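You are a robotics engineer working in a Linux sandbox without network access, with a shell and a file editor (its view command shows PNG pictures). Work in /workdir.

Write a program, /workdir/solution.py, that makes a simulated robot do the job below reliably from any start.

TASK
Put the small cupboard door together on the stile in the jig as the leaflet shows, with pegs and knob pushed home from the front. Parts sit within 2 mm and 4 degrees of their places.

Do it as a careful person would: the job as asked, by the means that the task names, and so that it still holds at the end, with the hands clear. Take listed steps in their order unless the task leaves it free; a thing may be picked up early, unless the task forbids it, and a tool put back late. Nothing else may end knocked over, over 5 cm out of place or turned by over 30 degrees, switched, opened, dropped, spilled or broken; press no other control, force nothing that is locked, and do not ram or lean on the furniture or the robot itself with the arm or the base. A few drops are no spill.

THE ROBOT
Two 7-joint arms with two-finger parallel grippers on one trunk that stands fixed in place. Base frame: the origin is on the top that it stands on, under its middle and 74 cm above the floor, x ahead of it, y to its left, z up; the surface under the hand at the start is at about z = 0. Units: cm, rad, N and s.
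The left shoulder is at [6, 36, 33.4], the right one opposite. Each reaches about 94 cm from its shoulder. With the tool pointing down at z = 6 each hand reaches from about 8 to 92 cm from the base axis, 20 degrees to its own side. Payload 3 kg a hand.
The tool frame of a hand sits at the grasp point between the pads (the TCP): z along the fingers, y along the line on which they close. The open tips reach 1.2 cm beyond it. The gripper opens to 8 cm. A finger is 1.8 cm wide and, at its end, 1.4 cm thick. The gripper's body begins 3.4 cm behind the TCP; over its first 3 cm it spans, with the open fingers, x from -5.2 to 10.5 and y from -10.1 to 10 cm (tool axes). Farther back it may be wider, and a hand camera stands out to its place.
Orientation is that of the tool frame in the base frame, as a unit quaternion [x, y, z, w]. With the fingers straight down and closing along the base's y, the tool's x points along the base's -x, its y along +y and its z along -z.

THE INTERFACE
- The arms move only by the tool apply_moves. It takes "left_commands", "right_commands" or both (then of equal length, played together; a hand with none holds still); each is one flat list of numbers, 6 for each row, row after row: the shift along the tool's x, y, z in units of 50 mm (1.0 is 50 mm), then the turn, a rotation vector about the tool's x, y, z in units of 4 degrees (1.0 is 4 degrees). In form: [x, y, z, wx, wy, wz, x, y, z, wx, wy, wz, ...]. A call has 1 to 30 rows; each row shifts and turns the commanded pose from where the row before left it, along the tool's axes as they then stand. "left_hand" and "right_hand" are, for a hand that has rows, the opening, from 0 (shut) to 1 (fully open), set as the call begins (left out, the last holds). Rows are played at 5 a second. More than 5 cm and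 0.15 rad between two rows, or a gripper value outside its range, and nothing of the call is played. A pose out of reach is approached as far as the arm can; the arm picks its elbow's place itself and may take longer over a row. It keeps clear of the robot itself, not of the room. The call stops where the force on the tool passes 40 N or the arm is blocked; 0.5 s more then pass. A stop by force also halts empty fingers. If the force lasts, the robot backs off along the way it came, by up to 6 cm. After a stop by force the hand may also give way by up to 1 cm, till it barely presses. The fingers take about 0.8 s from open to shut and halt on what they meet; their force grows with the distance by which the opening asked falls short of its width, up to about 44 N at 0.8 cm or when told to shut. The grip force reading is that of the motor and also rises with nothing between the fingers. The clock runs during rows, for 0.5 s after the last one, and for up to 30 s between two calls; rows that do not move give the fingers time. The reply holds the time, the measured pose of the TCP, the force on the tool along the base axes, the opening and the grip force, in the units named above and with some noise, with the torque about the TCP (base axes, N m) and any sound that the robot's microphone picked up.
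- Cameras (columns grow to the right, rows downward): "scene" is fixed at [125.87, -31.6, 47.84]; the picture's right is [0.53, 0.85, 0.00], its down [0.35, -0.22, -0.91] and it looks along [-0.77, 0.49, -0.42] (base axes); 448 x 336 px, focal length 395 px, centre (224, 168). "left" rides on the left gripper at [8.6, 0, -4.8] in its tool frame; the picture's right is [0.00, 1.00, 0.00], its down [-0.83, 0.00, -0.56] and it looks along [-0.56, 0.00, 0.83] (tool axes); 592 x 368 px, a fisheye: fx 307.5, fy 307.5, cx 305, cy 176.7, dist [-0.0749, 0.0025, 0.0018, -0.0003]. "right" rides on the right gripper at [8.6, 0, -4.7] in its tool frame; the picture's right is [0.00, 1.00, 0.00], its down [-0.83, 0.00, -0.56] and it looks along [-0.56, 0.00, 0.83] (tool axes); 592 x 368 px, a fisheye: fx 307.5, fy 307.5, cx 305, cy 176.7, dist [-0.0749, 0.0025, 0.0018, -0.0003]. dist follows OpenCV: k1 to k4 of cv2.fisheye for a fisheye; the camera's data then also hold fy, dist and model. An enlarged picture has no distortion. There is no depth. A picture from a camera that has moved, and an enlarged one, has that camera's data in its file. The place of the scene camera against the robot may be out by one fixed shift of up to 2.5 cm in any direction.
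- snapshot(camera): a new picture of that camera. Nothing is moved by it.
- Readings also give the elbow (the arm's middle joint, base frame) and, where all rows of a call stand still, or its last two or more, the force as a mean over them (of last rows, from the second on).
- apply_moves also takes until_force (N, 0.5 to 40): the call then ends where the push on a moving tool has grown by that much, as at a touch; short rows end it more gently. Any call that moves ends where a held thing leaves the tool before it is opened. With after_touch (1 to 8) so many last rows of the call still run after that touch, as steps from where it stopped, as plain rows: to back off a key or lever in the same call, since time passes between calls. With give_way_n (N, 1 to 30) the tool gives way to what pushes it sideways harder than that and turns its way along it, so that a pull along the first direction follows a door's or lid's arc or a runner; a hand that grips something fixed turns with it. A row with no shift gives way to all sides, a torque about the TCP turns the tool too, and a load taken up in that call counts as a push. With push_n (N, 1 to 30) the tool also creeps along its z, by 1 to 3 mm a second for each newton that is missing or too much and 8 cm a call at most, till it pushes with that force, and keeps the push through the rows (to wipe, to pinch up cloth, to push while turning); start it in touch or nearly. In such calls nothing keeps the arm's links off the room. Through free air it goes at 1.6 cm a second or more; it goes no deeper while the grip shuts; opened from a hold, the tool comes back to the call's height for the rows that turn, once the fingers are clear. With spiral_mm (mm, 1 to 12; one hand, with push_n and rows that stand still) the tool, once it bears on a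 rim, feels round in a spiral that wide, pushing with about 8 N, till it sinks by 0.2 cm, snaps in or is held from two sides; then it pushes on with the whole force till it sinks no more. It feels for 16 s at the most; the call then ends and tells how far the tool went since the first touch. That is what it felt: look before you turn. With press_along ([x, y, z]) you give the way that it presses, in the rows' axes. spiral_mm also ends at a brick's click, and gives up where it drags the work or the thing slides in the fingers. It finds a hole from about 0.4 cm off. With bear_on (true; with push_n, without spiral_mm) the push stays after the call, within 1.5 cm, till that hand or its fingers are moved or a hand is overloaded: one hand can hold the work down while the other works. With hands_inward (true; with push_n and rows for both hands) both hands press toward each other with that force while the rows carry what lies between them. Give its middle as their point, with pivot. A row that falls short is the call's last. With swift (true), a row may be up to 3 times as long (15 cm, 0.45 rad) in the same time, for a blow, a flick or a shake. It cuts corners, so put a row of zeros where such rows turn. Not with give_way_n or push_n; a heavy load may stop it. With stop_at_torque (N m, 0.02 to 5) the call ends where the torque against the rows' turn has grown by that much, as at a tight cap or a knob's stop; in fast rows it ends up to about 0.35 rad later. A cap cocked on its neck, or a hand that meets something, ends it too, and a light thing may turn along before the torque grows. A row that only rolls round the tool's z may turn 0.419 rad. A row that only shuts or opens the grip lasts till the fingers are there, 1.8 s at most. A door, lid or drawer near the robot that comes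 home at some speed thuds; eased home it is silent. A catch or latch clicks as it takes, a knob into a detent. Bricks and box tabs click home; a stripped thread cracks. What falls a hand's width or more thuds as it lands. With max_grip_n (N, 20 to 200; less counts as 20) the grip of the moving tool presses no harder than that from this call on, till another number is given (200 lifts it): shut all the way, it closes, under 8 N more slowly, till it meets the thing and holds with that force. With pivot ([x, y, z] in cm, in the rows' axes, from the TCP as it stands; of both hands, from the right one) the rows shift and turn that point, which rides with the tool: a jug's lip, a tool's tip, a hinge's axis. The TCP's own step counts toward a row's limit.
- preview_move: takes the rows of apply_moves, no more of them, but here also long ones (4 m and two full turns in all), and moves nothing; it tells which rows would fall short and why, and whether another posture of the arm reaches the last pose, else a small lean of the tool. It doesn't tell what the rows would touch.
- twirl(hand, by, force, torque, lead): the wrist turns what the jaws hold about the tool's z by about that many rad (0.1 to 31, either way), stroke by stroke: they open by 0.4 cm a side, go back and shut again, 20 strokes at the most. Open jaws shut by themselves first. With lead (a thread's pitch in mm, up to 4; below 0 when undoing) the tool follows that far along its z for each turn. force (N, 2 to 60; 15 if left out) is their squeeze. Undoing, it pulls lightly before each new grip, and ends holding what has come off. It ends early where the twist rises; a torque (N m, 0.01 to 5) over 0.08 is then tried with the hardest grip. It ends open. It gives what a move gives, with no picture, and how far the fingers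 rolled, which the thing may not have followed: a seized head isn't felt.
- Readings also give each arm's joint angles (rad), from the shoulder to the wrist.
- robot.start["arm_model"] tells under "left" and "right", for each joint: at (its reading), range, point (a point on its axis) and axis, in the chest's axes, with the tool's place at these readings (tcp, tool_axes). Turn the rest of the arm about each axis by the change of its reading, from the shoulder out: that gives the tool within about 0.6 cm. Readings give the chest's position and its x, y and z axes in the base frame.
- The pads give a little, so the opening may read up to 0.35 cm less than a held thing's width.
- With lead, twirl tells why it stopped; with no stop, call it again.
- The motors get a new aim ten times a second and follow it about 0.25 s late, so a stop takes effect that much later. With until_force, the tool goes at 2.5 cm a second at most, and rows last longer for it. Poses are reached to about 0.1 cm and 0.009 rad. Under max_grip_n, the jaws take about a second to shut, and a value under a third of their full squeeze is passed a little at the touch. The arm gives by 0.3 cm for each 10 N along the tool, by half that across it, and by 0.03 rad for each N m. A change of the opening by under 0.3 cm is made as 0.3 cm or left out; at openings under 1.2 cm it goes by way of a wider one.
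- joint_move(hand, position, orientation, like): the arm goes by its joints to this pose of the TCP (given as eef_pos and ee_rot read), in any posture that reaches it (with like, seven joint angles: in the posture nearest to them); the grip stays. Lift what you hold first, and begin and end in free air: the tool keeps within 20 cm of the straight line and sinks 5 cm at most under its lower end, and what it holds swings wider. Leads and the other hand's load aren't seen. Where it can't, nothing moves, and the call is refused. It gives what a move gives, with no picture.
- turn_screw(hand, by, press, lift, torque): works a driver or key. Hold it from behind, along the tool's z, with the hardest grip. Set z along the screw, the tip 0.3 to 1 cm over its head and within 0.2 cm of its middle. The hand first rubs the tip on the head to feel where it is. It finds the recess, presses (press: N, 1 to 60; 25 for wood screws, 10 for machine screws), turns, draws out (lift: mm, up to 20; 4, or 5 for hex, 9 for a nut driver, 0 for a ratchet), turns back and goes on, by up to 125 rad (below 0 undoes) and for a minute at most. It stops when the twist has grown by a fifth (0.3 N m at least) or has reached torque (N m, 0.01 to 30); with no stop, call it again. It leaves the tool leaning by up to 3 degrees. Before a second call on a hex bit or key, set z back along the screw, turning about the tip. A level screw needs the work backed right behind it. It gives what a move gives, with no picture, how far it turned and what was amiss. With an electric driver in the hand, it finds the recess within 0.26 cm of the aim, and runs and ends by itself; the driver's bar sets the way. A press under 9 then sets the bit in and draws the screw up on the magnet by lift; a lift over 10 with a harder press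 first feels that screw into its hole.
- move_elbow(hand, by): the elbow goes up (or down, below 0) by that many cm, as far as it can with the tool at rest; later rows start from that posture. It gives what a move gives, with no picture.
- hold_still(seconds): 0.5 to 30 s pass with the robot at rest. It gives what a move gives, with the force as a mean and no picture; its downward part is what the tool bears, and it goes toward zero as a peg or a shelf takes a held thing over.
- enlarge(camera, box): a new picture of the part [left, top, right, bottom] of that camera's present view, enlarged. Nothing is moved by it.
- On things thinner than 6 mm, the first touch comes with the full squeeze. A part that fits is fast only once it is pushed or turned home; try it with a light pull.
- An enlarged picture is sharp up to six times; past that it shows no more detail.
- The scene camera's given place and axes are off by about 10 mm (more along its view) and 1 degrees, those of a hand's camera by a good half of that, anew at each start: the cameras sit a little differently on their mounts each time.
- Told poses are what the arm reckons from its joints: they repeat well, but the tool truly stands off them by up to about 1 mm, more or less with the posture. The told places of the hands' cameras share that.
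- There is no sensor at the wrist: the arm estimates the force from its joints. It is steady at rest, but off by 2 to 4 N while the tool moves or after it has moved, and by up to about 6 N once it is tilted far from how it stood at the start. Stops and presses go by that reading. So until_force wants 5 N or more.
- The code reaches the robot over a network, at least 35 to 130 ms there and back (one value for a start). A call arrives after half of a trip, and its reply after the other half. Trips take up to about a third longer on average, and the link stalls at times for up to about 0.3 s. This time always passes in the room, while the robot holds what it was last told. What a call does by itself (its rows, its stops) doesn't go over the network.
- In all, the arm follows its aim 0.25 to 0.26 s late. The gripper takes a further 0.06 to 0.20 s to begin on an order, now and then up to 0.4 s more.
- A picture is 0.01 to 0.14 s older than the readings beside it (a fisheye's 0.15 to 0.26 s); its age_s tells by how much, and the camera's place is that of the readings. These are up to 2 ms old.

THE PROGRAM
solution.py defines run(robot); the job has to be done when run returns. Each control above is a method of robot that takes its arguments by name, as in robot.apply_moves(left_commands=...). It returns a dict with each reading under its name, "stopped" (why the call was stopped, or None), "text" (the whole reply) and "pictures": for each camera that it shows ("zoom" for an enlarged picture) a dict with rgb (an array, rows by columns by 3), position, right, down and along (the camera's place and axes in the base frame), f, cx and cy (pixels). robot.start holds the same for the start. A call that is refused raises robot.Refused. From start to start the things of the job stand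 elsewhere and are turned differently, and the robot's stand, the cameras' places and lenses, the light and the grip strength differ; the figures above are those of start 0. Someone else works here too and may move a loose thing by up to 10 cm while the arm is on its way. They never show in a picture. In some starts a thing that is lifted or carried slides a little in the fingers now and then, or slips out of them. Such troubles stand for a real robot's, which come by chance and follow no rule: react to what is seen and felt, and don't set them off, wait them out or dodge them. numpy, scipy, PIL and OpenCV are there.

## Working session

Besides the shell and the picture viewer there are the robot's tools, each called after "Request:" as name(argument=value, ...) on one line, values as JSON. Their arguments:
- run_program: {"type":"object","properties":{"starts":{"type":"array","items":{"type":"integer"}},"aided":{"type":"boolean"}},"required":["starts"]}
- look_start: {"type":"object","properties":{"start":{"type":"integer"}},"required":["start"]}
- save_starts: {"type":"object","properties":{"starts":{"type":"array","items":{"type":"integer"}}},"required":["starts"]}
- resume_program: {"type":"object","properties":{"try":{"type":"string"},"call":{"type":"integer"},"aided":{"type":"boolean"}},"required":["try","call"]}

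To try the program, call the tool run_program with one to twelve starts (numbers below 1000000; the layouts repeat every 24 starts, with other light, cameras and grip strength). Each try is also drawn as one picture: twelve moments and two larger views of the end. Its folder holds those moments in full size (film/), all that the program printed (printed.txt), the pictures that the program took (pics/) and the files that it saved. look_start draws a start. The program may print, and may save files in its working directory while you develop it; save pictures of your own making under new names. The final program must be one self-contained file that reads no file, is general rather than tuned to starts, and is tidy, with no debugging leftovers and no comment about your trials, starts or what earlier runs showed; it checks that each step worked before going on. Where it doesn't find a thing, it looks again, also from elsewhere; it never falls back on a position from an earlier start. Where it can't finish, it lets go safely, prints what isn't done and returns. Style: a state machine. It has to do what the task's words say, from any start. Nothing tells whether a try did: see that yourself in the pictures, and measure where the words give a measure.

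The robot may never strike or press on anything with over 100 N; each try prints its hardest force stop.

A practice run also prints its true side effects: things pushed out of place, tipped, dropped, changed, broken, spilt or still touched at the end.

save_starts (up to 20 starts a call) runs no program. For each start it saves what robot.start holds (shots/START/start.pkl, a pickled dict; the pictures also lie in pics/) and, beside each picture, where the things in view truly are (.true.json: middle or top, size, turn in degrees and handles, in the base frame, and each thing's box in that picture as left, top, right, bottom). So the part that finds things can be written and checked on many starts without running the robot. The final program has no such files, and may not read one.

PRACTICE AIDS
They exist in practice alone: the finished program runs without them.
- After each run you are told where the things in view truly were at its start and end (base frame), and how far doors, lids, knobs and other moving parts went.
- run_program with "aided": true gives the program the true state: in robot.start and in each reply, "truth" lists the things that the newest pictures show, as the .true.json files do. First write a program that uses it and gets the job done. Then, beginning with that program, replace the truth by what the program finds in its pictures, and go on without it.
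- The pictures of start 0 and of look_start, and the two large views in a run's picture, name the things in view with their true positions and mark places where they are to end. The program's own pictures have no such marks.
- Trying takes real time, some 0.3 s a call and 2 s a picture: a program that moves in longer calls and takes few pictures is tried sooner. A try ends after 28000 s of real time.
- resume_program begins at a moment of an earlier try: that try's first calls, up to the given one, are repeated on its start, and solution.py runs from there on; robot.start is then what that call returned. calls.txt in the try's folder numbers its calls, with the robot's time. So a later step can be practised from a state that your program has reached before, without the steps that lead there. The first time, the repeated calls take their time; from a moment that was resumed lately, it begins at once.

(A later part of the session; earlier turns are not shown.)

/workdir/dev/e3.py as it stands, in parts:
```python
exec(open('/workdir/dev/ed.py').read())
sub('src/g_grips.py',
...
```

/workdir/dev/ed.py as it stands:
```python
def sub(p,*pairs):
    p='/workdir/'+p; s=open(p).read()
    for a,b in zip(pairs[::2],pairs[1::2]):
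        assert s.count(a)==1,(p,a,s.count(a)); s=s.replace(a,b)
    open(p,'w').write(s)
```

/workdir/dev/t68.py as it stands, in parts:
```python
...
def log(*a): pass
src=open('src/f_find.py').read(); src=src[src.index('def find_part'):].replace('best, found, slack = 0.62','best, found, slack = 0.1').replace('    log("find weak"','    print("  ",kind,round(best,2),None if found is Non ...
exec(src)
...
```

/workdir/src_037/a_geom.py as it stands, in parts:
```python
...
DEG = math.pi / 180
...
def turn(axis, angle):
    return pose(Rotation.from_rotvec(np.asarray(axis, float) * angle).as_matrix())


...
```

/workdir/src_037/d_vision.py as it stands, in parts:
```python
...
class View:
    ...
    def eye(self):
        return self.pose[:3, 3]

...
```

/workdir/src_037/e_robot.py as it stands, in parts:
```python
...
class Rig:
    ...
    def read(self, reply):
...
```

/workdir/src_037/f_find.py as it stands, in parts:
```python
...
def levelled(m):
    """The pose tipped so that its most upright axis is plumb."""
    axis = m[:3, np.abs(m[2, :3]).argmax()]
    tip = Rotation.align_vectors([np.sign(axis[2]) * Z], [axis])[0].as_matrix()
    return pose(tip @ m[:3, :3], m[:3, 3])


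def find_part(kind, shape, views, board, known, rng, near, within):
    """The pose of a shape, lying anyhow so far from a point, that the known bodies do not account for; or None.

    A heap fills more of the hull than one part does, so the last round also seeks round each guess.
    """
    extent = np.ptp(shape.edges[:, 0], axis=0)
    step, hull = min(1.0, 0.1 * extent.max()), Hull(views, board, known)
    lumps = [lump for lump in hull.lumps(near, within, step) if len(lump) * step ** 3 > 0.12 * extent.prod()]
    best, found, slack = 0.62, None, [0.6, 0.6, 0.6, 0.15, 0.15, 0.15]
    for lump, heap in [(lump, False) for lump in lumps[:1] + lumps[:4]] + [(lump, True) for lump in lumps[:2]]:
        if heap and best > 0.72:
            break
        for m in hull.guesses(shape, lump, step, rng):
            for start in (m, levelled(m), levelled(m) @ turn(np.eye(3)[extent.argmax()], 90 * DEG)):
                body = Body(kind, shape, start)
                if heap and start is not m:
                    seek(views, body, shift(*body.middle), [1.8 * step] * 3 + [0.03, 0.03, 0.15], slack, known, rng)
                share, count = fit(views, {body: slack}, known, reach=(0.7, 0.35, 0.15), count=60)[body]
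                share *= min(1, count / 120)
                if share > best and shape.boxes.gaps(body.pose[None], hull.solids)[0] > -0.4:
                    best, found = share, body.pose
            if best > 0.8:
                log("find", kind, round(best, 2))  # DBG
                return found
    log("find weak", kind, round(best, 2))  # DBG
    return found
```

```bash
cd /workdir; export OMP_NUM_THREADS=1; python3 - <<'EOF'
exec(open('dev/ed.py').read())
sub('src/f_find.py',
'''    best, found, slack = 0.62, None, [0.6, 0.6, 0.6, 0.15, 0.15, 0.15]
''','''    best, found, slack = 0.62, None, [0.6, 0.6, 0.6, 0.15, 0.15, 0.15]
    rolls = [turn(np.eye(3)[extent.argmax()], k * 90 * DEG) for k in range(4 if kind == "stile" else 2)]
''',
'''            for start in (m, levelled(m), levelled(m) @ turn(np.eye(3)[extent.argmax()], 90 * DEG)):''',
'''            for start in (m, *levelled(m) @ rolls):''')
EOF
python3 dev/t69.py runs/038_start87 282 | head -8; cat src/g_grips.py
```

```text
got 308
find stile 0.97
-> [ 1.913 -2.034  3.05  -0.013  3.14  -0.014] 1.3
find stile 0.97
-> [ 1.913 -2.034  3.05  -0.013  3.14  -0.014] 1.4
find stile 0.97
-> [ 1.913 -2.034  3.05  -0.013  3.14  -0.014] 1.4
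0 (0.9714285714285714, 420) [ 1.913 -2.034  3.05  -0.013  3.14  -0.014]


# ----------------------------------------------------------------------------
# Ways to hold each kind of part, and the choice among them
# ----------------------------------------------------------------------------
TIP = 1.2      # how far the fingertips reach beyond the tool's origin
SURE, FAIR, ROUGH = range(3)


class Grips:
    """Tool poses in a part's frame that close on one width, each with a cost.

    Only sure grips serve to put a part in. Fair ones, being shallow or skewed, serve to lay it elsewhere
    or to hand it over, and rough ones to get a fallen pin out into the open.
    """

    def __init__(self, shape, width, rows, grade=SURE):
        held = np.array([row[0] @ flip for row in rows for flip in (np.eye(4), turn(Z, math.pi))])
        costs = np.repeat([row[1] for row in rows], 2)
        keep = HAND.gaps(held, shape.boxes) > 0.25
        self.width, self.grade, self.tools, self.costs = width, grade, held[keep], costs[keep]


def pinch(closing, angle, at):
    """The tool at a point, closing along one axis and turned about it from pointing down."""
    return shift(*at) @ turn(closing, angle) @ frame(-Z, closing, (0, 0, 0))


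def rail_grips():
    wide, flat, skewed, tenon = [], [], [], []
    for angle in np.arange(0, 360, 15) * DEG:
        side = np.sign(round(math.sin(angle), 3))
        for z, back in itertools.product((-3.8, -2, 0, 2, 3.8), (0, 0.45, 0.7) if side else (0,)):
            cost = 0.5 * back + 0.03 * z * z
            wide.append((pinch(X, angle, (0, -side * back, z)), cost))
            flat.append((pinch(Y, angle, (side * 1.4 * back, 0, z)), cost))
    for side, roll in itertools.product((-1, 1), np.array([-24, -16, -11, -6, 0, 6, 11, 16, 24]) * DEG):
        for rows, closing, up, top, half, spots, bites in (
                (skewed, X, Y, 1.0, 1.6, (-3.8, -2, 0, 2, 3.8), (0.5, 0.75, 1.1)),
                (skewed, Y, X, 1.6, 1.0, (-3.8, -2, 0, 2, 3.8), (0.6, 1.1)),
                (tenon, X, Y, 0.4, 1.0, (-6.0, 6.0), (0.5, 0.75))):
            for z, bite in itertools.product(spots, bites):
                height = top - bite + TIP * math.cos(roll) - half * math.sin(abs(roll))
                taken = turn(Z, roll) @ frame(-side * up, closing, (0, 0, 0))
                rows.append((moved(taken, side * height * up + z * Z), 0.03 * z * z + 4 * abs(roll) + 2 / bite, 2 * half))
    return [Grips(RAIL, 3.2, wide), Grips(RAIL, 2.0, flat)] + [
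        Grips(RAIL, width, [row[:2] for row in skewed + tenon if row[2] == width], FAIR) for width in (2.0, 3.2)]


def overhand(closing, up, spots, tilts, beyond):
    """Grips on either face across up, whose foremost corner reaches so far beyond the part's middle."""
    rows = []
    for side, spot, tilt in grid((-1, 1), spots, np.array(tilts) * DEG):
        height = TIP * math.cos(tilt) + 0.9 * abs(math.sin(tilt)) - beyond
        taken = turn(closing, tilt) @ frame(-side * up, closing, (0, 0, 0))
        rows.append((moved(taken, side * height * up + spot * np.cross(closing, up)), 2 + abs(tilt) + 0.2 * abs(spot)))
    return rows


def panel_grips():
    def rows(turns, heights):
        return [(turn(Y, a * DEG) @ pinch(Y, angle, (x, 0, z)), abs(angle) + 0.4 * abs(x) + z - heights[0])
                for a, x, z, angle in grid(turns, (-1, 0, 1), heights, np.arange(-30, 31, 10) * DEG)]

    return [Grips(PANEL, 1.3, rows((0, 180), (3, 3.6))), Grips(PANEL, 1.3, rows((90, 270), (2, 2.6)), FAIR),
            Grips(PANEL, 7.9, overhand(X, Y, (-3.5, -2, 2, 3.5), (-30, -15, 0, 15, 30), 0.4), FAIR)]


def stile_grips():
    spots, tilts = (-12, -9, -6, 6, 9, 12), range(-60, 61, 20)
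    return [Grips(KNOB_STILE, 2.0, [(pinch(Y, math.pi + a, (x, 0, -0.4)), abs(a) + 0.2 * abs(x))
                                    for x, a in grid((-3, 0, 3), np.arange(-30, 31, 15) * DEG)]),
            Grips(KNOB_STILE, 2.0, overhand(Y, Z, spots, tilts, 0.6), FAIR),
            Grips(KNOB_STILE, 3.2, overhand(Z, Y, spots, tilts, 0.65), FAIR)]


def edgewise(tilt):
    """The tool leaning toward +y, with the fingers' foremost edge along x through the origin."""
    return pinch(X, tilt, (0, -0.9 * math.cos(tilt) - TIP * math.sin(tilt), TIP * math.cos(tilt) - 0.9 * math.sin(tilt)))


def pin_grips(shape, width, middle, slope):
    """In a sure grip the fingers' foremost edge stays behind the shoulder, a little beyond the axis.

    The slope is that of the pin's axis where it lies on a flat top.
    """
    behind = [(turn(Y, roll) @ shift(0, middle, -max(0.15, 0.45 - 1.4 * tilt)) @ edgewise(tilt), 0.0)
              for roll, tilt in grid(range(0, 360, 15), (0, 10, 20, 30, 35, 40, 50, 60)) * DEG]
    head = shape.edges[:, 0, 1].min()
    across = [(pinch(X, 0, (0, head + 0.7 + y, TIP - 0.22)), 1 + abs(y)) for y in (-0.75, 0, 0.7)]
    endwise = [(shift(y=SHANK) @ turn(X, droop) @ pinch(Y, 0, (x, (head - SHANK) / 2, TIP - 0.33 + 0.8 * droop)), 2 + abs(x))
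               for x, droop in grid((-0.5, 0, 0.5), (0, 0.23))]

    def skewed(closing, up, at, skews, beyond):
        rows = overhand(closing, up, (-0.5, 0, 0.5), (-50, -30, 0, 30, 50), beyond)
        return [(at @ turn(up, skew * DEG) @ tool, cost + (up is Z) * abs(skew) / 20)
                for skew in skews for tool, cost in rows[len(rows) // 2:]]

    lying = skewed(X, Z, shift(y=head + 0.7) @ turn(X, slope), range(-45, 46, 15), 0.45)
    standing = skewed(X, Y, shift(y=head + 0.7), range(0, 180, 15), 0.45)
    lengthwise = skewed(Y, Z, shift(y=(head + SHANK) / 2) @ turn(X, slope), range(-30, 31, 15), 0.45)
    return [Grips(shape, width, behind), Grips(shape, width, across, FAIR), Grips(shape, SHANK - head, endwise, FAIR),
            Grips(shape, width, lying + standing, ROUGH), Grips(shape, SHANK - head, lengthwise, ROUGH)]


class Part(Body):
    """A loose part of the door."""

    KINDS = {"stile": (KNOB_STILE, stile_grips()), "panel": (PANEL, panel_grips()), "rail": (RAIL, rail_grips()),
             "knob": (KNOB, pin_grips(KNOB, 2.2, -0.5, 0.23)), "peg": (PEG, pin_grips(PEG, 1.3, 0.0, 0.0))}

    def __init__(self, kind, place, base=None):
        shape, self.grips = self.KINDS[kind]
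        super().__init__(kind, shape, place, base)
        self.slot, self.rest = None, place     # its slot in the door, and where on the board it was last at rest
        self.grooves = np.zeros(2)            # evidence of a groove on a rail's -x and +x side
        self.moves = 0                        # how often it has been laid elsewhere
        self.failures = []                    # the arms and tool poses with which it could not be taken

    @property
    def is_pin(self):
        return self.kind in ("peg", "knob")

    @property
    def bottom(self):
        """The height of its lowest corner."""
        boxes = self.boxes
        return (boxes.poses[:, 2, 3] - (np.abs(boxes.poses[:, 2, :3]) * boxes.halves).sum(axis=1)).min()

    def mistrust(self, arm, tools):
        """A cost for grips that are like those that failed."""
        return sum((used is arm) * (0.4 + 1.5 * (norm(tools[:, :3, :3] - tool[:3, :3], axis=(1, 2)) < 0.3))
                   for used, tool in self.failures)


BACK = 7.0     # how far behind a grip the hand starts and ends
LIFT = 6.0     # how far a part is lifted
Hold = collections.namedtuple("Hold", "cost width gap tool sure")
Plan = collections.namedtuple("Plan", "cost arm hold target q_pick q_place")


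def room_along(shell, tools, obstacles, *paths):
    """The least clearance of the shell at the poses and on straight paths from them."""
    room = shell.gaps(tools, obstacles)
    for path, share in itertools.product(paths, (0.2, 0.5, 1.0)):
        live = room > -0.4
        poses = tools[live].copy()
        poses[:, :3, 3] += share * np.broadcast_to(path, (len(tools), 3))[live]
        room[live] = np.minimum(room[live], shell.gaps(poses, obstacles))
    return room


def postures_along(rig, arm, tools, paths, obstacles):
    """For each tool pose, the posture at the end of its first path and how awkward it is (inf if out of reach)."""
    q, cost = rig.reachable(arm, tools, Boxes(), obstacles, 0.0, 6)
    cost += 0.05 * norm(q - arm.q, axis=1)
    for path in paths[::-1]:
        goals = tools.copy()
        goals[:, :3, 3] += path
        outer, ok = arm.chain.solve(goals, q, 12)
        ok &= (arm.chain.room(outer) > 0.12) & (outer[:, 3] > 0.55)
        cost[~(ok & (rig.clearance(arm, outer, Boxes(), obstacles) > 0))] = np.inf
    return outer, cost


def straddling(width):
    """Tool poses, against the grip, by which the fingers get round a part that is nearly as wide as they open.

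    One finger comes down beside the part and nudges it along, while the other swings down behind it.
    """
    tip = shift(0, -4, TIP)
    steps = ((-0.5, -0.2), (0.2, -0.2), (0.7, 0)) if width > 7.5 else ((0, 0),)
    return [shift(y=along) @ tip @ turn(X, lean) @ inv(tip) for along, lean in steps]


def holds_for(rig, part, worst):
    """The ways, down to the worst grade, to take the part where it lies; none if another part lies on it."""
    holds, obstacles = [], rig.all_but(part)
    others = boxes_of([b for b in rig.bodies if isinstance(b, Part) and b is not part])
    if room_along(part.shape.boxes, moved(part.pose, 0.5 * Z)[None], others, LIFT * Z)[0] < -0.3:
        return holds
    for grips in part.grips:
        left = np.full(len(grips.costs), grips.grade <= worst)
        for spare, extra in ((2.2, 0), (1.4, 0.3), (0.8, 0.8)):
            gap = min(8.0, grips.width + spare)
            picks = part.pose @ grips.tools[left]
            shell = sum(((HAND.grown(0.25) + fingers(gap)).at(m) for m in straddling(grips.width)[::2]), Boxes())
            room = room_along(shell, picks, obstacles, -BACK * picks[:, :3, 2], LIFT * Z)
            room[fingers(grips.width + spare).gaps(grips.tools[left], part.shape.boxes) < 0.15] = 0
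            for k, free in zip(np.nonzero(left)[0], room):
                if free > 0.12:
                    cost = grips.costs[k] + extra + 1.5 * max(0.4 - free, 0)
                    holds.append(Hold(cost, grips.width, gap, grips.tools[k], grips.grade == SURE))
                    left[k] = False
    return holds


def choose(rig, part, targets, arrival, liking=None, worst=SURE):
    """The best plan that takes the part to one of the target poses, the last stretch being arrival; or None.

    liking gives a further cost from the tool poses and the targets.
    """
    obstacles, held = rig.all_but(part), part.base in rig.arms
    holds = [part.base.hold._replace(tool=inv(part.place))] if held else holds_for(rig, part, worst)
    if not holds or not len(targets):
        return None
    h, t = grid(range(len(holds)), range(len(targets))).astype(int).T
    targets = np.asarray(targets)
    picks = (part.pose @ np.array([hold.tool for hold in holds]))[h]
    places = targets[t] @ np.array([hold.tool for hold in holds])[h]
    widths, costs = np.array([(hold.width, hold.cost) for hold in holds])[h].T
    costs += liking(places, targets[t]) if liking else 0
    for width in set(widths):
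        live = (widths == width) & (places[:, 2, 2] < 0.3) & np.isfinite(costs)
        room = room_along(HAND.grown(0.25) + fingers(width + 0.9), places[live], obstacles,
                          -BACK * places[live, :3, 2], -arrival)
        costs[live] += np.where(room > 0.05, 1.5 * np.maximum(0.4 - room, 0), np.inf)
    order = [k for k in np.argsort(costs) if np.isfinite(costs[k]) and places[k, 2, 2] < 0.3]
    best = None
    for first in range(0, min(len(order), 600), 50):
        batch = order[first:first + 50]
        if best and costs[batch[0]] + 0.8 > best.cost:
            break
        for arm in [part.base] if held else rig.arms:
            q_pick, one = np.tile(arm.q, (len(batch), 1)), 0
            if not held:
                q_pick, one = postures_along(rig, arm, picks[batch], [-BACK * picks[batch, :3, 2], LIFT * Z], obstacles)
                one += part.mistrust(arm, inv(part.pose) @ picks[batch])
            q_place, two = postures_along(rig, arm, places[batch], [-arrival, -BACK * places[batch, :3, 2]], obstacles)
            total = costs[batch] + one + two + 0.1 * norm(q_pick - q_place, axis=1)
            k = total.argmin()
            if total[k] < (best.cost if best else np.inf):
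                best = Plan(total[k], arm, holds[h[batch[k]]], targets[t[batch[k]]], q_pick[k], q_place[k])
    return best


MEETING = (52, 0, 40)


def relay_room(part, given):
    """For each of the part's sure grips, how far it keeps from a hand that holds the part at the given pose."""
    grips, hand = part.grips[0], HAND + fingers(8.0) + fingers(4.0)
    hand = sum((hand.at(given @ shift(z=-share * BACK)) for share in (0, 0.5, 1)), Boxes())
    return room_along(HAND + fingers(grips.width + 2.2), grips.tools, hand, -BACK * grips.tools[:, :3, 2])


def choose_lift(rig, part):
    """A plan, with no target, to lift the part anyhow so that the other hand can take it over; or None."""
    def liking(tools, targets):
        room = np.array([relay_room(part, given).max() for given in inv(targets) @ tools])
        return np.where(room > 0.8, -0.5 * np.minimum(room, 3), np.inf)

    plan = choose(rig, part, [moved(part.pose, LIFT * Z)], -Z, liking, FAIR)
    return plan and plan._replace(target=None)


def choose_relay(rig, giver):
    """A plan for the other hand to take the held part over in the air, with a sure grip; or None.

    Its target is where the part is held out, and q_place the posture that holds it there.
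    """
    part, taker = giver.load, rig.other(giver)
    grips, given, obstacles = part.grips[0], inv(part.place), rig.all_but(part)
    room = relay_room(part, given)
    costs, plans = grips.costs - 0.7 * np.minimum(room, 3.5), []
    poses = shift(*MEETING) @ twist(np.pad(Rotation.random(1500, 2).as_rotvec(), ((0, 0), (3, 0))))
    for k in [k for k in np.argsort(costs) if room[k] > 0.8][:6]:
        gives, takes = poses @ given, poses @ grips.tools[k]
        ease = np.minimum(*(tools[:, :3, 2] @ unit([0.4, -np.sign(arm.chain.points[0, 1]), -0.6])
                            for arm, tools in ((giver, gives), (taker, takes))))
        best = np.argsort(-ease)[:40]
        q_give, one = postures_along(rig, giver, gives[best], [-BACK * gives[best, :3, 2]], obstacles)
        q_give, _ = giver.chain.solve(gives[best], q_give)
        q_take, two = postures_along(rig, taker, takes[best], [-BACK * takes[best, :3, 2]], obstacles)
        for n in np.argsort(one + two)[:8]:
            if (np.isfinite(one[n] + two[n]) and rig.clearance(giver, q_give[n], rig.shell(giver), obstacles)[0] > 2
                    and rig.clearance(taker, q_take[n], HAND, giver.limbs(q_give[n]))[0] > 2):
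                hold = Hold(0, grips.width, grips.width + 2.2, grips.tools[k], True)
                plans.append(Plan(costs[k] + one[n] + two[n], taker, hold, poses[best[n]], q_take[n], q_give[n]))
    return min(plans, key=lambda plan: plan.cost, default=None)


def free_spots(rig, board, rail):
    """Poses of a rail lying flat on the board with room for a leaning hand, the roomiest and nearest first."""
    obstacles = rig.all_but(rail)
    obstacles = obstacles.only(obstacles.poses[:, 2, 3] + obstacles.halves[:, 2] > DECK + 0.5)
    places = grid(np.arange(-33, 22, 1.5), np.arange(-14, 15, 2), np.arange(0, 180, 15) * DEG)
    spots = board.pose @ on_table(places) @ shift(z=DECK + 1) @ turn(X, 90 * DEG)
    spots = spots[(RAIL.boxes.gaps(spots, obstacles) > 1.2) & (norm(spots[:, :3, 3] - rail.middle, axis=1) > 3)]
    ends = np.stack([carry(inv(board.pose), (spots @ shift(z=z))[:, :3, 3]) for z in (-3, 3)])
    spots = spots[(np.abs(ends[..., :2]) < [34, 15.5]).all(axis=(0, 2))]
    room = np.zeros(len(spots))
    for grip in (pinch(X, -60 * DEG, (0, 0.7, 0)), pinch(X, -120 * DEG, (0, 0.7, 0)) @ turn(Z, math.pi)):
        room += np.clip((HAND + fingers(5.4)).gaps(spots @ grip, obstacles), -0.2, 1.0)
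    order = np.argsort(0.02 * norm(spots[:, :3, 3] - rail.middle, axis=1) - room)
    chosen = []
    for spot in spots[order[room[order] > 0.3]]:
        if len(chosen) < 8 and all(norm(spot[:3, 3] - c[:3, 3]) > 5 or abs(spot[:3, 2] @ c[:3, 2]) < 0.8 for c in chosen):
            chosen.append(spot)
    return chosen


def open_spots(board, pin):
    """Poses over the bare board, before the jig, from which a pin that is let go comes to lie on its side."""
    head = shift(y=-0.7 - pin.shape.edges[:, 0, 1].min())
    spots = [board.pose @ shift(x, -9, DECK + 1.6) @ turn(Z, heading * DEG) @ turn(X, pitch * DEG) @ turn(Y, roll * DEG) @ head
             for x, heading, pitch, roll in grid((-5, 5), range(0, 360, 90), (0, 30), range(0, 360, 45))]
    return [spot for spot in spots if norm(spot[:3, 3] - pin.middle) > 3]


Slide = collections.namedtuple("Slide", "cost arm tool way path q")
STATIONS = np.arange(1, 23) * 1.5     # lengths along the path of a pushed part
STAND_OFF = 0.6                       # how far behind the part the fingers come down


def pushed_paths(reach, size):
    """Paths, a bend and then a line, on which a part keeps flat against a narrow pusher: (paths, stations, 4, 4).

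    The push goes along y, on a face that lies so far behind the middle; size is the distance of the part's corners.
    """
    lead = 0.65 * size ** 2 / reach
    sharpness, total, far = grid((1, 0.3), np.arange(-45, 46, 7.5) * DEG, STATIONS).T
    bend = sharpness * min(2.1 / size ** 2, 0.45 / lead)
    angle = np.minimum(bend * far, np.abs(total))
    line = far - angle / bend
    aside, ahead = (1 - np.cos(angle)) / bend + line * np.sin(angle), np.sin(angle) / bend + line * np.cos(angle)
    steps = on_table(np.column_stack([-np.sign(total) * aside, ahead, np.sign(total) * angle]))
    return (shift(y=lead) @ steps @ shift(y=-lead)).reshape(-1, len(STATIONS), 4, 4)


def pushers(edge):
    """Tool poses, with costs, in which the shut fingers reach a little below an edge and push it along y."""
    for heading, tilt, lean in grid(range(0, 360, 90), (0, 8, 16), (0, -12, 12)) * DEG:
        tool = turn(X, -tilt) @ turn(Y, lean) @ turn(Z, heading) @ frame(-Z, Y, (0, 0, 0))
        tips = carry(tool, grid(both(0.9), both(1.4), [TIP]))
        yield moved(tool, edge - (tips[:, 0].mean(), tips[:, 1].max(), tips[:, 2].min() + 0.45)), 2 * (tilt + abs(lean))


def choose_slide(rig, board, part):
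    """A plan to push a lying part from behind, with the shut fingers, to where it can be taken; or None.

    Tool, way and path are given in the frame of the part as it lies.
    """
    obstacles, start, boxes, shell = rig.all_but(part), levelled(part.pose), part.shape.boxes, HAND + fingers(0)
    halves = np.abs(part.shape.edges[:12, 0]).max(axis=0)
    level, length = np.abs(start[2, :3]).argmax(), halves.argmax()
    if abs(part.pose[2, level]) < 0.98 or level == length or part.bottom > DECK + 0.6:
        return None
    half, up, lengthwise = halves[level], np.sign(start[2, level]) * np.eye(3)[level], np.eye(3)[length]
    across = np.cross(up, lengthwise)
    walls = obstacles.only(obstacles.poses[:, 2, 3] + obstacles.halves[:, 2] > start[2, 3] - half + 0.5)
    hand = HAND + fingers(2 * halves @ np.abs(across) + 2.2)
    grips = [frame(-up, side * across, (1.45 - half) * up + spot * halves[length] * lengthwise)
             for side in (-1, 1) for spot in (-0.5, 0, 0.5)]

    def borne(poses):
        spots = [(poses @ shift(*s * lengthwise))[:, :3, 3] for s in (-2.5, 2.5)]
        ground = [35, 17] if start[2, 3] - half > DECK / 2 else [50, 34]
        return np.minimum(ground - np.abs(carry(inv(board.pose), spots)[..., :2]), 1.5).min(axis=(0, 2))

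    free, firm, offers = boxes.gaps(start[None], walls)[0], borne(start[None])[0], []
    for way in (lengthwise, -lengthwise, across, -across):
        behind, reach = frame(up, way, (0, 0, 0)), halves @ np.abs(way)
        paths = behind @ pushed_paths(reach, norm(halves * (1 - np.abs(up)))) @ inv(behind)
        poses, far = start @ paths.reshape(-1, 4, 4), np.tile(STATIONS, len(paths))
        gaps = np.minimum.accumulate(boxes.gaps(poses, walls).reshape(len(paths), -1), axis=1).ravel()
        clear = (gaps > min(0, free - 0.1)) & (borne(poses) > min(1.0, firm - 0.1))
        room = np.sum([np.clip(hand.gaps(poses @ grip, walls), 0, 0.6) for grip in grips], axis=0)
        costs = 0.1 * far + 2 * norm(rotvec(inv(start) @ poses), axis=1) - 4 * np.minimum(gaps - 0.6, 0) - room
        costs[room < 1.1] = np.inf
        for tool, cost in pushers(np.array([0, -reach, half])):
            tool, live = behind @ tool, clear.copy()
            first = start @ moved(tool, -STAND_OFF * way)
            if room_along(shell, first[None], obstacles, -BACK * first[:3, 2])[0] > 0.3:
                live[live] = shell.gaps(poses[live] @ tool, obstacles) > 0.3
                live = np.logical_and.accumulate(live.reshape(len(paths), -1), axis=1)
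                totals = np.where(live, costs.reshape(live.shape) + cost, np.inf)
                offers += [(row.min(), tool, way, path[:row.argmin() + 1]) for row, path in zip(totals, paths)]
    plans = []
    for cost, tool, way, path in sorted(offers, key=lambda offer: offer[0])[:60]:
        if cost + 0.8 >= min((plan.cost for plan in plans), default=np.inf):
            break
        first = start @ moved(tool, -STAND_OFF * way)
        for arm in rig.arms:
            q, awkward = postures_along(rig, arm, first[None], [-BACK * first[:3, 2]], obstacles)
            along, ok = arm.chain.solve(start @ path @ tool, np.repeat(q, len(path), axis=0), 20)
            ok &= (arm.chain.room(along) > 0.12) & (rig.clearance(arm, along, Boxes(), obstacles) > 0)
            if np.isfinite(awkward[0]) and ok.all():
                plans.append(Slide(cost + awkward[0], arm, tool, way, path, q[0]))
    return min(plans, key=lambda plan: plan.cost, default=None)
```

```bash
cd /workdir; cat src/e_robot.py
```

```text
# ----------------------------------------------------------------------------
# The arms: clearance, paths, moves and pictures
# ----------------------------------------------------------------------------
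class Trouble(Exception):
    """A step did not work."""


class NoWay(Trouble):
    """An arm cannot get to where it should."""


class Knock(Trouble):
    """An arm met something in what should have been free air."""


class Arm(Body):
    """One arm. As a body it is its tool frame, on which a held part rides."""

    def __init__(self, name, model, chest):
        super().__init__(name, None, np.eye(4))
        self.name, self.chain = name, Chain(model, chest)
        self.lens = Lens()
        self.q, self.gap, self.squeeze = self.chain.at, 8.0, 0.0
        self.aim = None                       # the pose last commanded, from which rows go on
        self.load, self.hold = None, None     # the part in the hand, and how it was taken
        shoulder, _, upper, elbow, wrist, _, flange = self.chain.points
        bend, side, back = self.chain.axes[3], self.chain.axes[5], -self.chain.tool[:3, 2]
        fore = self.chain.axes[4] * np.sign(self.chain.axes[4] @ (wrist - elbow))
        balls = [(1, shoulder + s * (upper - shoulder), 6.3) for s in (0.45, 0.7, 0.95)]
        balls += [(2, elbow + s * bend, 5.8) for s in (-6, 0, 6)]
        balls += [(4, wrist - s * fore + t * side, r) for s, t, r in
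                  ((35, 0, 5.8), (29, 0, 5.8), (23, 0, 5.6), (18, 5, 4.6), (12, 8, 4), (6, 9, 4), (0, 8, 5.2))]
        balls += [(5, wrist + s * side, 5.2) for s in (-1, 3)]
        balls += [(5, flange + s * back, 4.8) for s in (7.5, 11, 14.5)]
        self.ball_links, self.ball_points, self.ball_radii = (np.array(c) for c in zip(*balls))
        self.column = Boxes.span(both(8, shoulder[0]), both(8, shoulder[1]), (0, shoulder[2] + 6))
        self.column += Boxes.span((shoulder[0] - 16, shoulder[0] + 9), both(10, shoulder[1]), (0, 14))

    def balls(self, links):
        m = links[:, self.ball_links]
        return np.einsum("nkab,kb->nka", m[..., :3, :3], self.ball_points) + m[..., :3, 3]

    def limbs(self, q=None, swell=0.9):
        """Boxes round the links."""
        links = self.chain.links(self.q if q is None else q)
        poses = links[0, self.ball_links].copy()
        poses[:, :3, 3] = self.balls(links)[0]
        return Boxes(poses, swell * self.ball_radii[:, None] * np.ones(3))

    @property
    def boxes(self):
        return (HAND + fingers(self.gap)).at(self.pose) + self.limbs()


class Rig:
    """The robot, and the bodies that it has to keep clear of."""

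    def __init__(self, robot):
        self.robot, self.rng = robot, np.random.default_rng(1)
        start = robot.start
        chest = pose(np.array(start["chest axes"]).T, start["chest position"])
        self.arms = self.left, self.right = [Arm(n, start["arm_model"][n], chest) for n in ("left", "right")]
        self.scene_lens = Lens()
        self.cameras = start["pictures"]
        self.room = (Boxes.span((-40, 140), both(120), (-20, 0)) + Boxes.span((-20, 5.5), both(5), (0, 110))
                     + Boxes.span((-40, 6), both(26), (0, 15)) + self.left.column + self.right.column)
        self.bodies, self.unseen = [], Boxes()
        self.read(start)
        for arm in self.arms:
            arm.aim = arm.pose

    def other(self, arm):
        return self.right if arm is self.left else self.left

    def read(self, reply):
        for arm in self.arms:
            if arm.name + "_eef_pos" in reply:
                arm.pose = pose(Rotation.from_quat(reply[arm.name + "_ee_rot"]).as_matrix(),
                                reply[arm.name + "_eef_pos"])
                arm.q = np.array(reply[arm.name + "_joint angles"])
                arm.gap, arm.squeeze = reply[arm.name + "_finger_gap"], reply[arm.name + "_gripper_force"]
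                arm.force = np.array(reply[arm.name + "_wrist_force"])  # DBG
        return reply

    # -- clearance -----------------------------------------------------------
    def all_but(self, body):
        """The room and all that stands in it, but for the body and what rides on it."""
        return self.room + self.unseen + boxes_of([b for b in self.bodies if body not in b.lineage()])

    def obstacles(self, arm):
        return self.all_but(arm) + self.other(arm).boxes.grown(1.0)

    def shell(self, arm, gap=None):
        """The hand with what it holds, in the tool frame."""
        boxes = HAND + fingers(arm.gap if gap is None else gap)
        return boxes + arm.load.shape.boxes.at(arm.load.place) if arm.load else boxes

    def clearances(self, arm, q, shell, obstacles):
        """How far hand and links stay from each obstacle, and lastly from each other, in each posture.

        The links count as 1.5 cm thicker.
        """
        links = arm.chain.links(q)
        tools, balls = links[:, 6] @ arm.chain.tool, arm.balls(links)
        gaps = obstacles.distances(balls[:, 2:].reshape(-1, 3)).reshape(len(obstacles), len(links), -1)
        gaps = np.minimum((gaps - arm.ball_radii[2:]).min(axis=2).T - 1.5, shell.gap_table(tools, obstacles))
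        own = np.einsum("nba,nkb->nka", tools[:, :3, :3], balls[:, :11] - tools[:, None, :3, 3])
        own = (shell + HAND).distances(own.reshape(-1, 3)).min(axis=0).reshape(len(links), -1) - arm.ball_radii[:11]
        return np.column_stack([gaps, own.min(axis=1) - 0.5])

    def clearance(self, arm, q, shell, obstacles):
        return self.clearances(arm, q, shell, obstacles).min(axis=1)

    def postures(self, arm, goals, tries=8):
        """Postures for each goal, (goals, tries, 7), and how awkward each is (inf where it falls short)."""
        goals = np.reshape(goals, (-1, 4, 4))
        chain = arm.chain
        seeds = np.tile(chain.at, (len(goals), tries, 1))
        way = goals[:, :3, 3] - 15 * goals[:, :3, 2] - chain.points[0]
        seeds[..., 0] = chain.axes[0, 2] * np.arctan2(way[:, 1], way[:, 0])[:, None]
        seeds[..., 1:6] = 0.5, 0, 1.8, 0, 1.2
        seeds[..., 6] = np.resize([0.8, -2.4, -0.8], tries)
        seeds[:, 4:, :6] += self.rng.normal(size=seeds[:, 4:, :6].shape) * [0.3, 0.2, 0.4, 0.2, 1.0, 0.4]
        seeds[:, 3] = arm.q
        q, ok = chain.solve(np.repeat(goals, tries, axis=0), seeds, 36, 0.08)
        cost = (4 * np.maximum(0.45 - chain.room(q), 0) + 0.8 * np.abs(q[:, 2]) + 0.2 * np.abs(q[:, 4])
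                + 3 * np.maximum(0.85 - q[:, 3], 0) + 2 * np.maximum(0.35 - q[:, 5], 0))
        ok &= (chain.room(q) > 0.12) & (q[:, 3] > 0.6)
        return q.reshape(len(goals), tries, 7), np.where(ok, cost, np.inf).reshape(len(goals), tries)

    def reachable(self, arm, goals, shell, obstacles, margin, tries=8):
        """For each goal the best posture that is clear, and its awkwardness."""
        q, cost = self.postures(arm, goals, tries)
        ok = np.isfinite(cost)
        if ok.any():
            cost[ok] = np.where(self.clearance(arm, q[ok], shell, obstacles) > margin, cost[ok], np.inf)
        best = (cost + 0.1 * norm(q - arm.q, axis=2)).argmin(axis=1)
        rows = np.arange(len(q))
        return q[rows, best], cost[rows, best]

    # -- moves ---------------------------------------------------------------
    def leg_is_clear(self, arm, a, b, shell, obstacles, margins, most):
        """Tells whether a move is clear, be it straight in the joints or straight in space.

        The room that it needs grows from the margins at its ends up to the most.
        """
        share = np.linspace(0, 1, 4 + int(np.abs(b - a) @ [30, 30, 20, 20, 10, 10, 5]))
        q = a + share[:, None] * (b - a)
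        tools = arm.chain.forward(q)
        path = tools[:, :3, 3]
        way = unit(path[-1] - path[0])
        along = np.clip((path - path[0]) @ way, 0, norm(path[-1] - path[0]))
        if (norm(path - path[0] - along[:, None] * way, axis=1).max() > 17
                or path[:, 2].min() < min(path[0, 2], path[-1, 2]) - 4):
            return False
        away = norm(path - path[[0, -1], None], axis=2)[..., None]
        need = np.maximum(margins[:, None] + 0.1 * away, np.minimum(margins[:, None] + 0.4 * (away - 4), 0))
        need = np.minimum(need.min(axis=0), most)
        straight = tools[0] @ twist(np.outer(share, np.append(np.zeros(3), rotvec(inv(tools[0]) @ tools[-1]))))
        straight[:, :3, 3] = path[0] + np.outer(share, path[-1] - path[0])
        return all((self.clearances(arm, q[part], shell, obstacles) > need[part]).all()
                   and (shell.gap_table(straight[part], obstacles) > need[part, :-1]).all()
                   for part in (slice(2, None, 5), slice(None)))

    def route(self, arm, goal, barred):
        """Postures that lead to the goal posture in clear joint moves."""
        shell, obstacles = self.shell(arm), self.obstacles(arm)
        nodes = np.array([arm.q, goal])
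        for count, most in ((0, 2.9), (20, 2.9), (30, 2.0), (40, 1.5), (60, 1.0)):
            if count:
                ends = arm.chain.forward(nodes[:2])
                shares = np.concatenate([[0, 1, 0, 1, 0, 1, 0.5, 0.5], self.rng.uniform(0, 1, count)])
                seeds = arm.q + shares[:, None] * (goal - arm.q)
                aims = arm.chain.forward(seeds)
                aims[:, :3, 3] = ends[0, :3, 3] + shares[:, None] * (ends[1, :3, 3] - ends[0, :3, 3])
                aims[:2] = ends @ shift(z=-4 - 0.1 * count)
                aims[2:8, 2, 3] += 6, 6, 16, 16, 8, 20
                aims[8:, :3, 3] += self.rng.normal(size=(count, 3)) * [7, 7, 0]
                aims[8:, 2, 3] = self.rng.uniform(22, 48, count)
                extra = arm.chain.solve(aims, seeds, 12)[0]
                extra = extra[(self.clearance(arm, extra, shell, obstacles) > 1.5) & (arm.chain.room(extra) > 0.1)]
                nodes = np.vstack([nodes, extra])
            margins = self.clearances(arm, nodes, shell, obstacles) - 0.25
            margins = np.minimum(margins, np.clip(margins.min(axis=1, keepdims=True), 0.1, most / 2))
            costs = norm(nodes[:, None] - nodes[None], axis=2) + 1.0
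            for a, b in barred:
                costs[np.ix_(norm(nodes - a, axis=1) < 0.1, norm(nodes - b, axis=1) < 0.1)] = np.inf
            clear = set()
            for _ in range(60):
                _, before = dijkstra(costs, indices=0, return_predecessors=True)
                if before[1] < 0:
                    break
                path = [1]
                while path[0]:
                    path.insert(0, before[path[0]])
                for a, b in zip(path, path[1:]):
                    if (a, b) not in clear and not self.leg_is_clear(arm, nodes[a], nodes[b], shell, obstacles,
                                                                     margins[[a, b]], most):
                        costs[a, b] = np.inf
                        break
                    clear.add((a, b))
                else:
                    return nodes[path[1:]]
        raise NoWay(f"no clear way for the {arm.name} arm")

    def travel(self, arm, goal):
        """Go through free air to the goal posture. A short leg that the joints refuse is felt along in a line."""
        barred = []
        for _ in range(10):
            for q in self.route(arm, goal, barred):
                aim = arm.chain.forward(q)[0]
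                try:
                    reply = self.read(self.robot.joint_move(
                        hand=arm.name, position=aim[:3, 3].tolist(), like=q.tolist(),
                        orientation=Rotation.from_matrix(aim[:3, :3]).as_quat().tolist()))
                except self.robot.Refused:
                    if np.dot(apart(arm.pose, aim), (1, 15)) > 18:
                        barred.append((arm.q, q))
                        break
                    reply = self.play(arm, self.rows(arm.aim, aim, 1.0), until_force=12)
                arm.aim = aim
                if reply["stopped"] or apart(arm.pose, aim)[0] > 1:
                    arm.aim = arm.pose
                    raise Knock(f"the {arm.name} arm was stopped on its way: {reply['stopped']}")
            else:
                self.read(self.robot.hold_still(seconds=0.7))
                return
        raise NoWay(f"the {arm.name} arm refuses every way")

    def go(self, arm, goal, margin=0.5):
        q, cost = self.reachable(arm, goal, self.shell(arm), self.obstacles(arm), margin, 24)
        if not np.isfinite(cost[0]):
            raise NoWay(f"out of the {arm.name} arm's reach")
        self.travel(arm, q[0])

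    def play(self, arm, rows, **options):
        """Play rows of shifts (cm) and turns (rad); the reply is that of the last call made."""
        rows = np.reshape(rows, (-1, 6))
        for some in np.split(rows, range(30, len(rows), 30)):
            options[arm.name + "_commands"] = (some / ([5.0] * 3 + [4 * DEG] * 3)).ravel().tolist()
            reply = self.read(self.robot.apply_moves(**options))
            start, arm.aim = arm.aim, functools.reduce(np.matmul, twist(some), arm.aim)
            if "row's line" in (reply["stopped"] or ""):
                way = arm.aim[:3, 3] - start[:3, 3]
                arm.aim = between(start, arm.aim, (arm.middle - start[:3, 3]) @ way / max(way @ way, 1e-6))
            elif reply["stopped"] or "push_n" in options:
                arm.aim = arm.pose
            log("aim?", arm.name, untwist(inv(arm.aim) @ arm.pose)) if apart(arm.aim, arm.pose)[0] > 0.15 and "until_force" not in options else None  # DBG
            if reply["stopped"]:
                break
        return reply

    @staticmethod
    def rows(start, goal, step):
        far, angle = apart(start, goal)
        count = max(1, math.ceil(far / step), math.ceil(angle / min(0.1, 0.08 * step)))
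        marks = [between(start, goal, k / count) for k in range(count + 1)]
        return [untwist(inv(a) @ b) for a, b in zip(marks, marks[1:])]

    def glide(self, arm, goal, step=1.5, **options):
        """Move the tool on a straight line, by so many cm a row. Tells whether nothing stopped it."""
        return not self.play(arm, self.rows(arm.aim, goal, step), **options)["stopped"]

    def settle(self, arm, goal, step=1.5):
        """Glide through free air, and see that the tool is there."""
        for _ in range(3):
            if not self.glide(arm, goal, step):
                raise Knock(f"the {arm.name} hand met something")
            far, angle = apart(arm.pose, goal)
            if far < 0.14 and angle < 0.014:
                return
            arm.aim = arm.pose
        if far > 0.4 or angle > 0.04:
            raise Trouble(f"the {arm.name} hand falls short")

    def jaws(self, arm, gap):
        """Set the fingers' opening; a stop halts them, so they are told again."""
        for _ in range(3):
            if not self.play(arm, np.zeros((1, 6)), **{arm.name + "_hand": float(np.clip(gap / 8, 0, 1))})["stopped"]:
                return

    # -- pictures ------------------------------------------------------------
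    def view_of(self, picture, arm):
        own = Boxes() if arm is None else (HAND.only([0]) + fingers(arm.gap)).at(arm.pose)
        others = boxes_of([a for a in self.arms if a is not arm])
        return View(picture, arm.lens if arm else self.scene_lens, own.grown(0.12) + others, self.arms)

    def picture(self, arm, points):
        """An enlarged picture of the points by the arm's camera, or by the scene camera for None."""
        name = arm.name if arm else "scene"
        data = self.cameras[name]
        camera = arm.pose @ CAMERA_MOUNT @ arm.lens.fix if arm else View(data, self.scene_lens).pose
        p = carry(inv(camera), points)
        corners = np.clip(p[:, :2] / np.maximum(p[:, 2:], 0.5), -0.95, 0.95)
        corners = grid(*np.transpose([corners.min(axis=0), corners.max(axis=0)]))
        if arm:
            angle = np.arctan(norm(corners, axis=1))[:, None]
            corners = unit(corners) * angle * (1 + data["dist"][0] * angle ** 2)
        size = np.array(data["rgb"].shape[1::-1])
        pixels = corners * data["f"] + [data["cx"], data["cy"]]
        low, high = np.clip(pixels.min(axis=0), 0, size), np.clip(pixels.max(axis=0), 0, size)
        half = np.clip((high - low) / 2, size / 12, 190)
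        middle = np.clip((low + high) / 2, np.minimum(half, size / 2), np.maximum(size - half, size / 2))
        box = np.concatenate([np.maximum(middle - half, 0), np.minimum(middle + half, size)])
        return self.view_of(self.robot.enlarge(camera=name, box=box.round().astype(int).tolist())["pictures"]["zoom"], arm)

    def viewpoint(self, arm, target, eyes, penalties=None, unlike=()):
        """A clear posture from which the arm's camera, at one of the eyes, looks at the target.

        Cameras that are turned as in the views named by unlike count as worse.
        """
        goals, costs = [], []
        for k, eye in enumerate(eyes):
            aim = frame(target - eye, np.cross(target - eye, [0.6, 0.8, 0.01]), eye)
            for roll in np.arange(10) * math.pi / 5:
                camera = aim @ turn(Z, roll) @ turn(X, -0.08)
                goals.append(camera @ inv(CAMERA_MOUNT))
                costs.append((0 if penalties is None else penalties[k])
                             + sum(max(0, camera[:3, 1] @ v.told[:3, 1]) ** 2 for v in unlike))
        goals, costs = np.array(goals), np.array(costs, float)
        shell, obstacles = self.shell(arm), self.obstacles(arm)
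        keep = (goals[:, 2, 2] < 0.2) & (shell.gaps(goals, obstacles) > 2)
        if not keep.any():
            return None, np.inf
        q, cost = self.reachable(arm, goals[keep], shell, obstacles, 1.5, 5)
        cost += costs[keep] + 0.3 * norm(q - arm.q, axis=1)
        return q[cost.argmin()], cost.min()

    def park(self, arm, wide=False):
        """Draw the arm back, high on its own side; if wide, well out to that side."""
        shoulder = arm.chain.points[0]
        goals = [frame(-Z, Y, shoulder * [1, out, 0] + [ahead, 0, 46]) for ahead, out in ((33, 1.35), (20, 1.85))[wide:]]
        if all(apart(arm.pose, goal)[0] > 3 for goal in goals):
            self.go(arm, goals[0])

    def bring(self, arm, q):
        """Get the other arm out of the way, and go to the posture."""
        other = self.other(arm)
        across = arm.balls(arm.chain.links(q))[0, :, 1] * np.sign(other.chain.points[0, 1])
        self.park(other, wide=bool(across.max() > 22))
        self.travel(arm, q)
```

```bash
cd /workdir; ls runs/038_start96/ck runs/038_start96/k | head -60; grep -v "seek\|track" runs/038_start96/log.txt | cut -c1-220 | sed -n 1,70p
```

```text
runs/038_start96/ck:
0030.pkl
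0055.pkl
0071.pkl
0101.pkl
0106.pkl
0147.pkl
0186.pkl
0191.pkl
0193.pkl
0195.pkl
0197.pkl
0199.pkl
0201.pkl
0203.pkl
0205.pkl
0207.pkl
0209.pkl
0211.pkl
0213.pkl
0215.pkl
0217.pkl
0219.pkl

runs/038_start96/k:
0034_side.jpg
0034_side.pkl
0039_side.jpg
0039_side.pkl
0043_side.jpg
0043_side.pkl
0047_side.jpg
0047_side.pkl
0050_side.jpg
0050_side.pkl
0055_side.jpg
0055_side.pkl
0063_refit.jpg
0063_refit.pkl
0106_side.jpg
0106_side.pkl
0113_refit.jpg
0113_refit.pkl
0126_measure.jpg
0126_measure.pkl
0130_measure.jpg
0130_measure.pkl
0135_measure.jpg
0135_measure.pkl
0147_verify.jpg
0147_verify.pkl
0155_refit.jpg
0155_refit.pkl
0168_measure.jpg
0168_measure.pkl
0172_measure.jpg
0172_measure.pkl
0177_measure.jpg
0177_measure.pkl
0186_verify.jpg
[0 t0] --- SURVEY
[30 t50] scene 0.56 0.58 0.59 0.58 0.54 0.54 0.5 0.78 0.37 0.43 0.53 0.4 0.49 0.39 0.4 0.78 0.39 0.55 0.33 0.4 0.48 0.37 0.46 0.82
[30 t50] [-0.12   0.362  0.644 -0.003  0.009 -0.005] [-0.217 -0.184 -1.2    0.001 -0.01  -0.   ] [-0.88   2.267 -2.747 -0.001 -0.014 -0.003] 0.03 0.01 0.0 0.03 0.02 0.02 0.02 0.03 0.0 0.0
[30 t50] board board:0.88/2000 hinge:0.94/1999 stile:0.95/1702 panel:0.81/302 panel:0.80/264
[30 t50] find rail 0.8
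[30 t50] found rail [-29.697 -16.922   2.417   1.469   0.654   0.643]
[30 t50] find rail 0.84
[30 t50] found rail [-9.114 10.818  2.478  1.089 -1.403 -1.417]
[30 t50] find weak rail 0.79
[30 t50] found rail [-23.201 -16.607   8.339   0.003   0.003  -0.191]
[31 t50] --- SORT
[34 t87] groove -1 0.04 0.37 20
[39 t99] groove 1 0.65 0.77 20
[43 t104] groove -1 0.7 0.58 20
[47 t110] groove 1 0.02 0.4 13
[50 t114] groove -1 0.61 0.73 20
[55 t125] groove 1 0.88 0.9 20
[55 t125] lead 2.0
[56 t125] ===== lay rail right 5.9 False x [0.259 0.966 0.   ] z [ 0.184 -0.049 -0.982] at [-33.518   0.068   3.523]
[63 t158]   align 0.96 0.99>0.99 [-0.015  0.021  0.017] 
[66 t164] shut 3.12 3.2 [-1.3 -1.9 -0.2] 30.0
[67 t166] --- LAY_DOWN
[68 t169]    [joint_move stopped] stopped (right hand): the held thing left the tool; the commanded pose is now the mea
[68 t169]    [sound]  thud
[68 t169] !!! trouble in LAY_DOWN the right arm was stopped on its way: stopped (right hand): the held thing left the tool; the commanded pose is now the measured one
[68 t169] --- RECOVER
[71 t175] --- SURVEY
[101 t222] scene 0.82
[101 t222] [-0.111  0.328  0.618 -0.003  0.009 -0.005] [-0.273 -0.127 -1.197  0.002 -0.008 -0.001] [-0.821  2.25  -2.74  -0.001 -0.015 -0.004] 0.02 0.02 0.02 0.03 0.03 0.02 0.02 0.02 0.0 0.0
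[101 t222] board board:0.88/1980 hinge:0.92/1944 stile:0.94/1442 panel:0.85/262 panel:0.88/225
[101 t222] missing rail 0.2 700
[101 t222] find rail 0.89
[101 t222] found rail [-32.678 -18.048   2.734   0.718   1.617  -0.093]
[102 t222] --- SORT
[106 t238] groove -1 0.64 0.98 20
[106 t238] lead 1.0
[107 t238] ===== middle rail left 1.0 True x [-0.    -0.965  0.264] z [ 0.001 -0.264 -0.965] at [-0.007  5.049 15.938]
[113 t253]   align 0.95 0.95>0.95 [-0.013  0.02  -0.018] 
[116 t259] shut 3.17 3.2 [ 0.5 -1.6  0.3] 30.1
[123 t273] helper [-9.87  17.078  1.895]
[126 t273]   align 0.96 0.99>0.99 [ 0.034 -0.059 -0.003] helper 0.93>0.93 [ 0.022 -0.273 -0.043]
[126 t273] measure rail 0.87 door 0.96 hand [-0.029 -0.026 -0.023 -0.     0.001 -0.002] 0
[130 t275] measure rail 0.88 door 0.92 hand [-0.044  0.007  0.032  0.     0.002 -0.002] 3
[132 t280] pushed 10 left -0.04 [ 1.922 -1.542  6.683] [-0.018  0.009 -0.   ]
[135 t280]   align 0.95 0.96>0.96 [-0.    -0.069  0.039] helper 0.88>0.88 [-0.032 -0.279 -0.053]
[135 t280] measure rail 0.9 door 0.95 hand [-0.029  0.01  -0.045 -0.001 -0.001 -0.001] 0
[135 t280] entered 0.07 0.03 0.003
[147 t297]   align 0.95 0.92>0.92 [ 0.036 -0.096 -0.024] 
[147 t297] out middle rail -0.003 0.86 0.85 0.62 0.59 0.57 0.5 0.5 0.47
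[148 t297] ===== end rail right 2.8 True x [ 0.    -0.711 -0.703] z [ 0.001  0.703 -0.711] at [-10.007   4.351  15.933]
[155 t315]   align 0.96 0.94>0.94 [-0.079  0.042  0.002] 
[158 t321] shut 3.17 3.2 [-1.6 -2.3  1.3] 29.7
[165 t338] helper [ 31.925 -18.472   3.03 ]
[168 t338]   align 0.96 0.94>0.94 [-0.004 -0.073  0.069] helper 0.89>0.89 [-0.085  0.179 -0.044]
[168 t338] measure rail 0.91 door 0.94 hand [-0.036  0.014  0.085  0.004 -0.001  0.004] 0
[172 t340] measure rail 0.91 door 0.92 hand [-0.037  0.011  0.147  0.002 -0.002  0.003] 3
[174 t346] pushed 10 left 0.04 [0.066 1.905 1.207] [ 0.043 -0.018  0.   ]
[177 t346]   align 0.94 0.86>0.86 [ 0.047 -0.057  0.045] helper 0.91>0.91 [-0.012  0.123 -0.036]
[177 t346] measure rail 0.92 door 0.94 hand [-0.032 -0.03   0.106  0.005 -0.004  0.004] 0
[177 t346] entered 0.01 0.05 0.005
[186 t357]   align 0.9 0.90>0.90 [ 0.004 -0.023 -0.003] 
[186 t357] out end rail 0.01 0.84 0.65 0.58 0.55 0.54 0.54 0.49 0.48
[187 t357] !!! trouble in CHOOSE no hand can get at the rail
[187 t357] --- RECOVER
[192 t370] !!! trouble in CHOOSE no hand can get at the rail
[192 t370] --- RECOVER
[194 t375] !!! trouble in CHOOSE no hand can get at the rail
[194 t375] --- RECOVER
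[196 t380] !!! trouble in CHOOSE no hand can get at the rail
[196 t380] --- RECOVER
```

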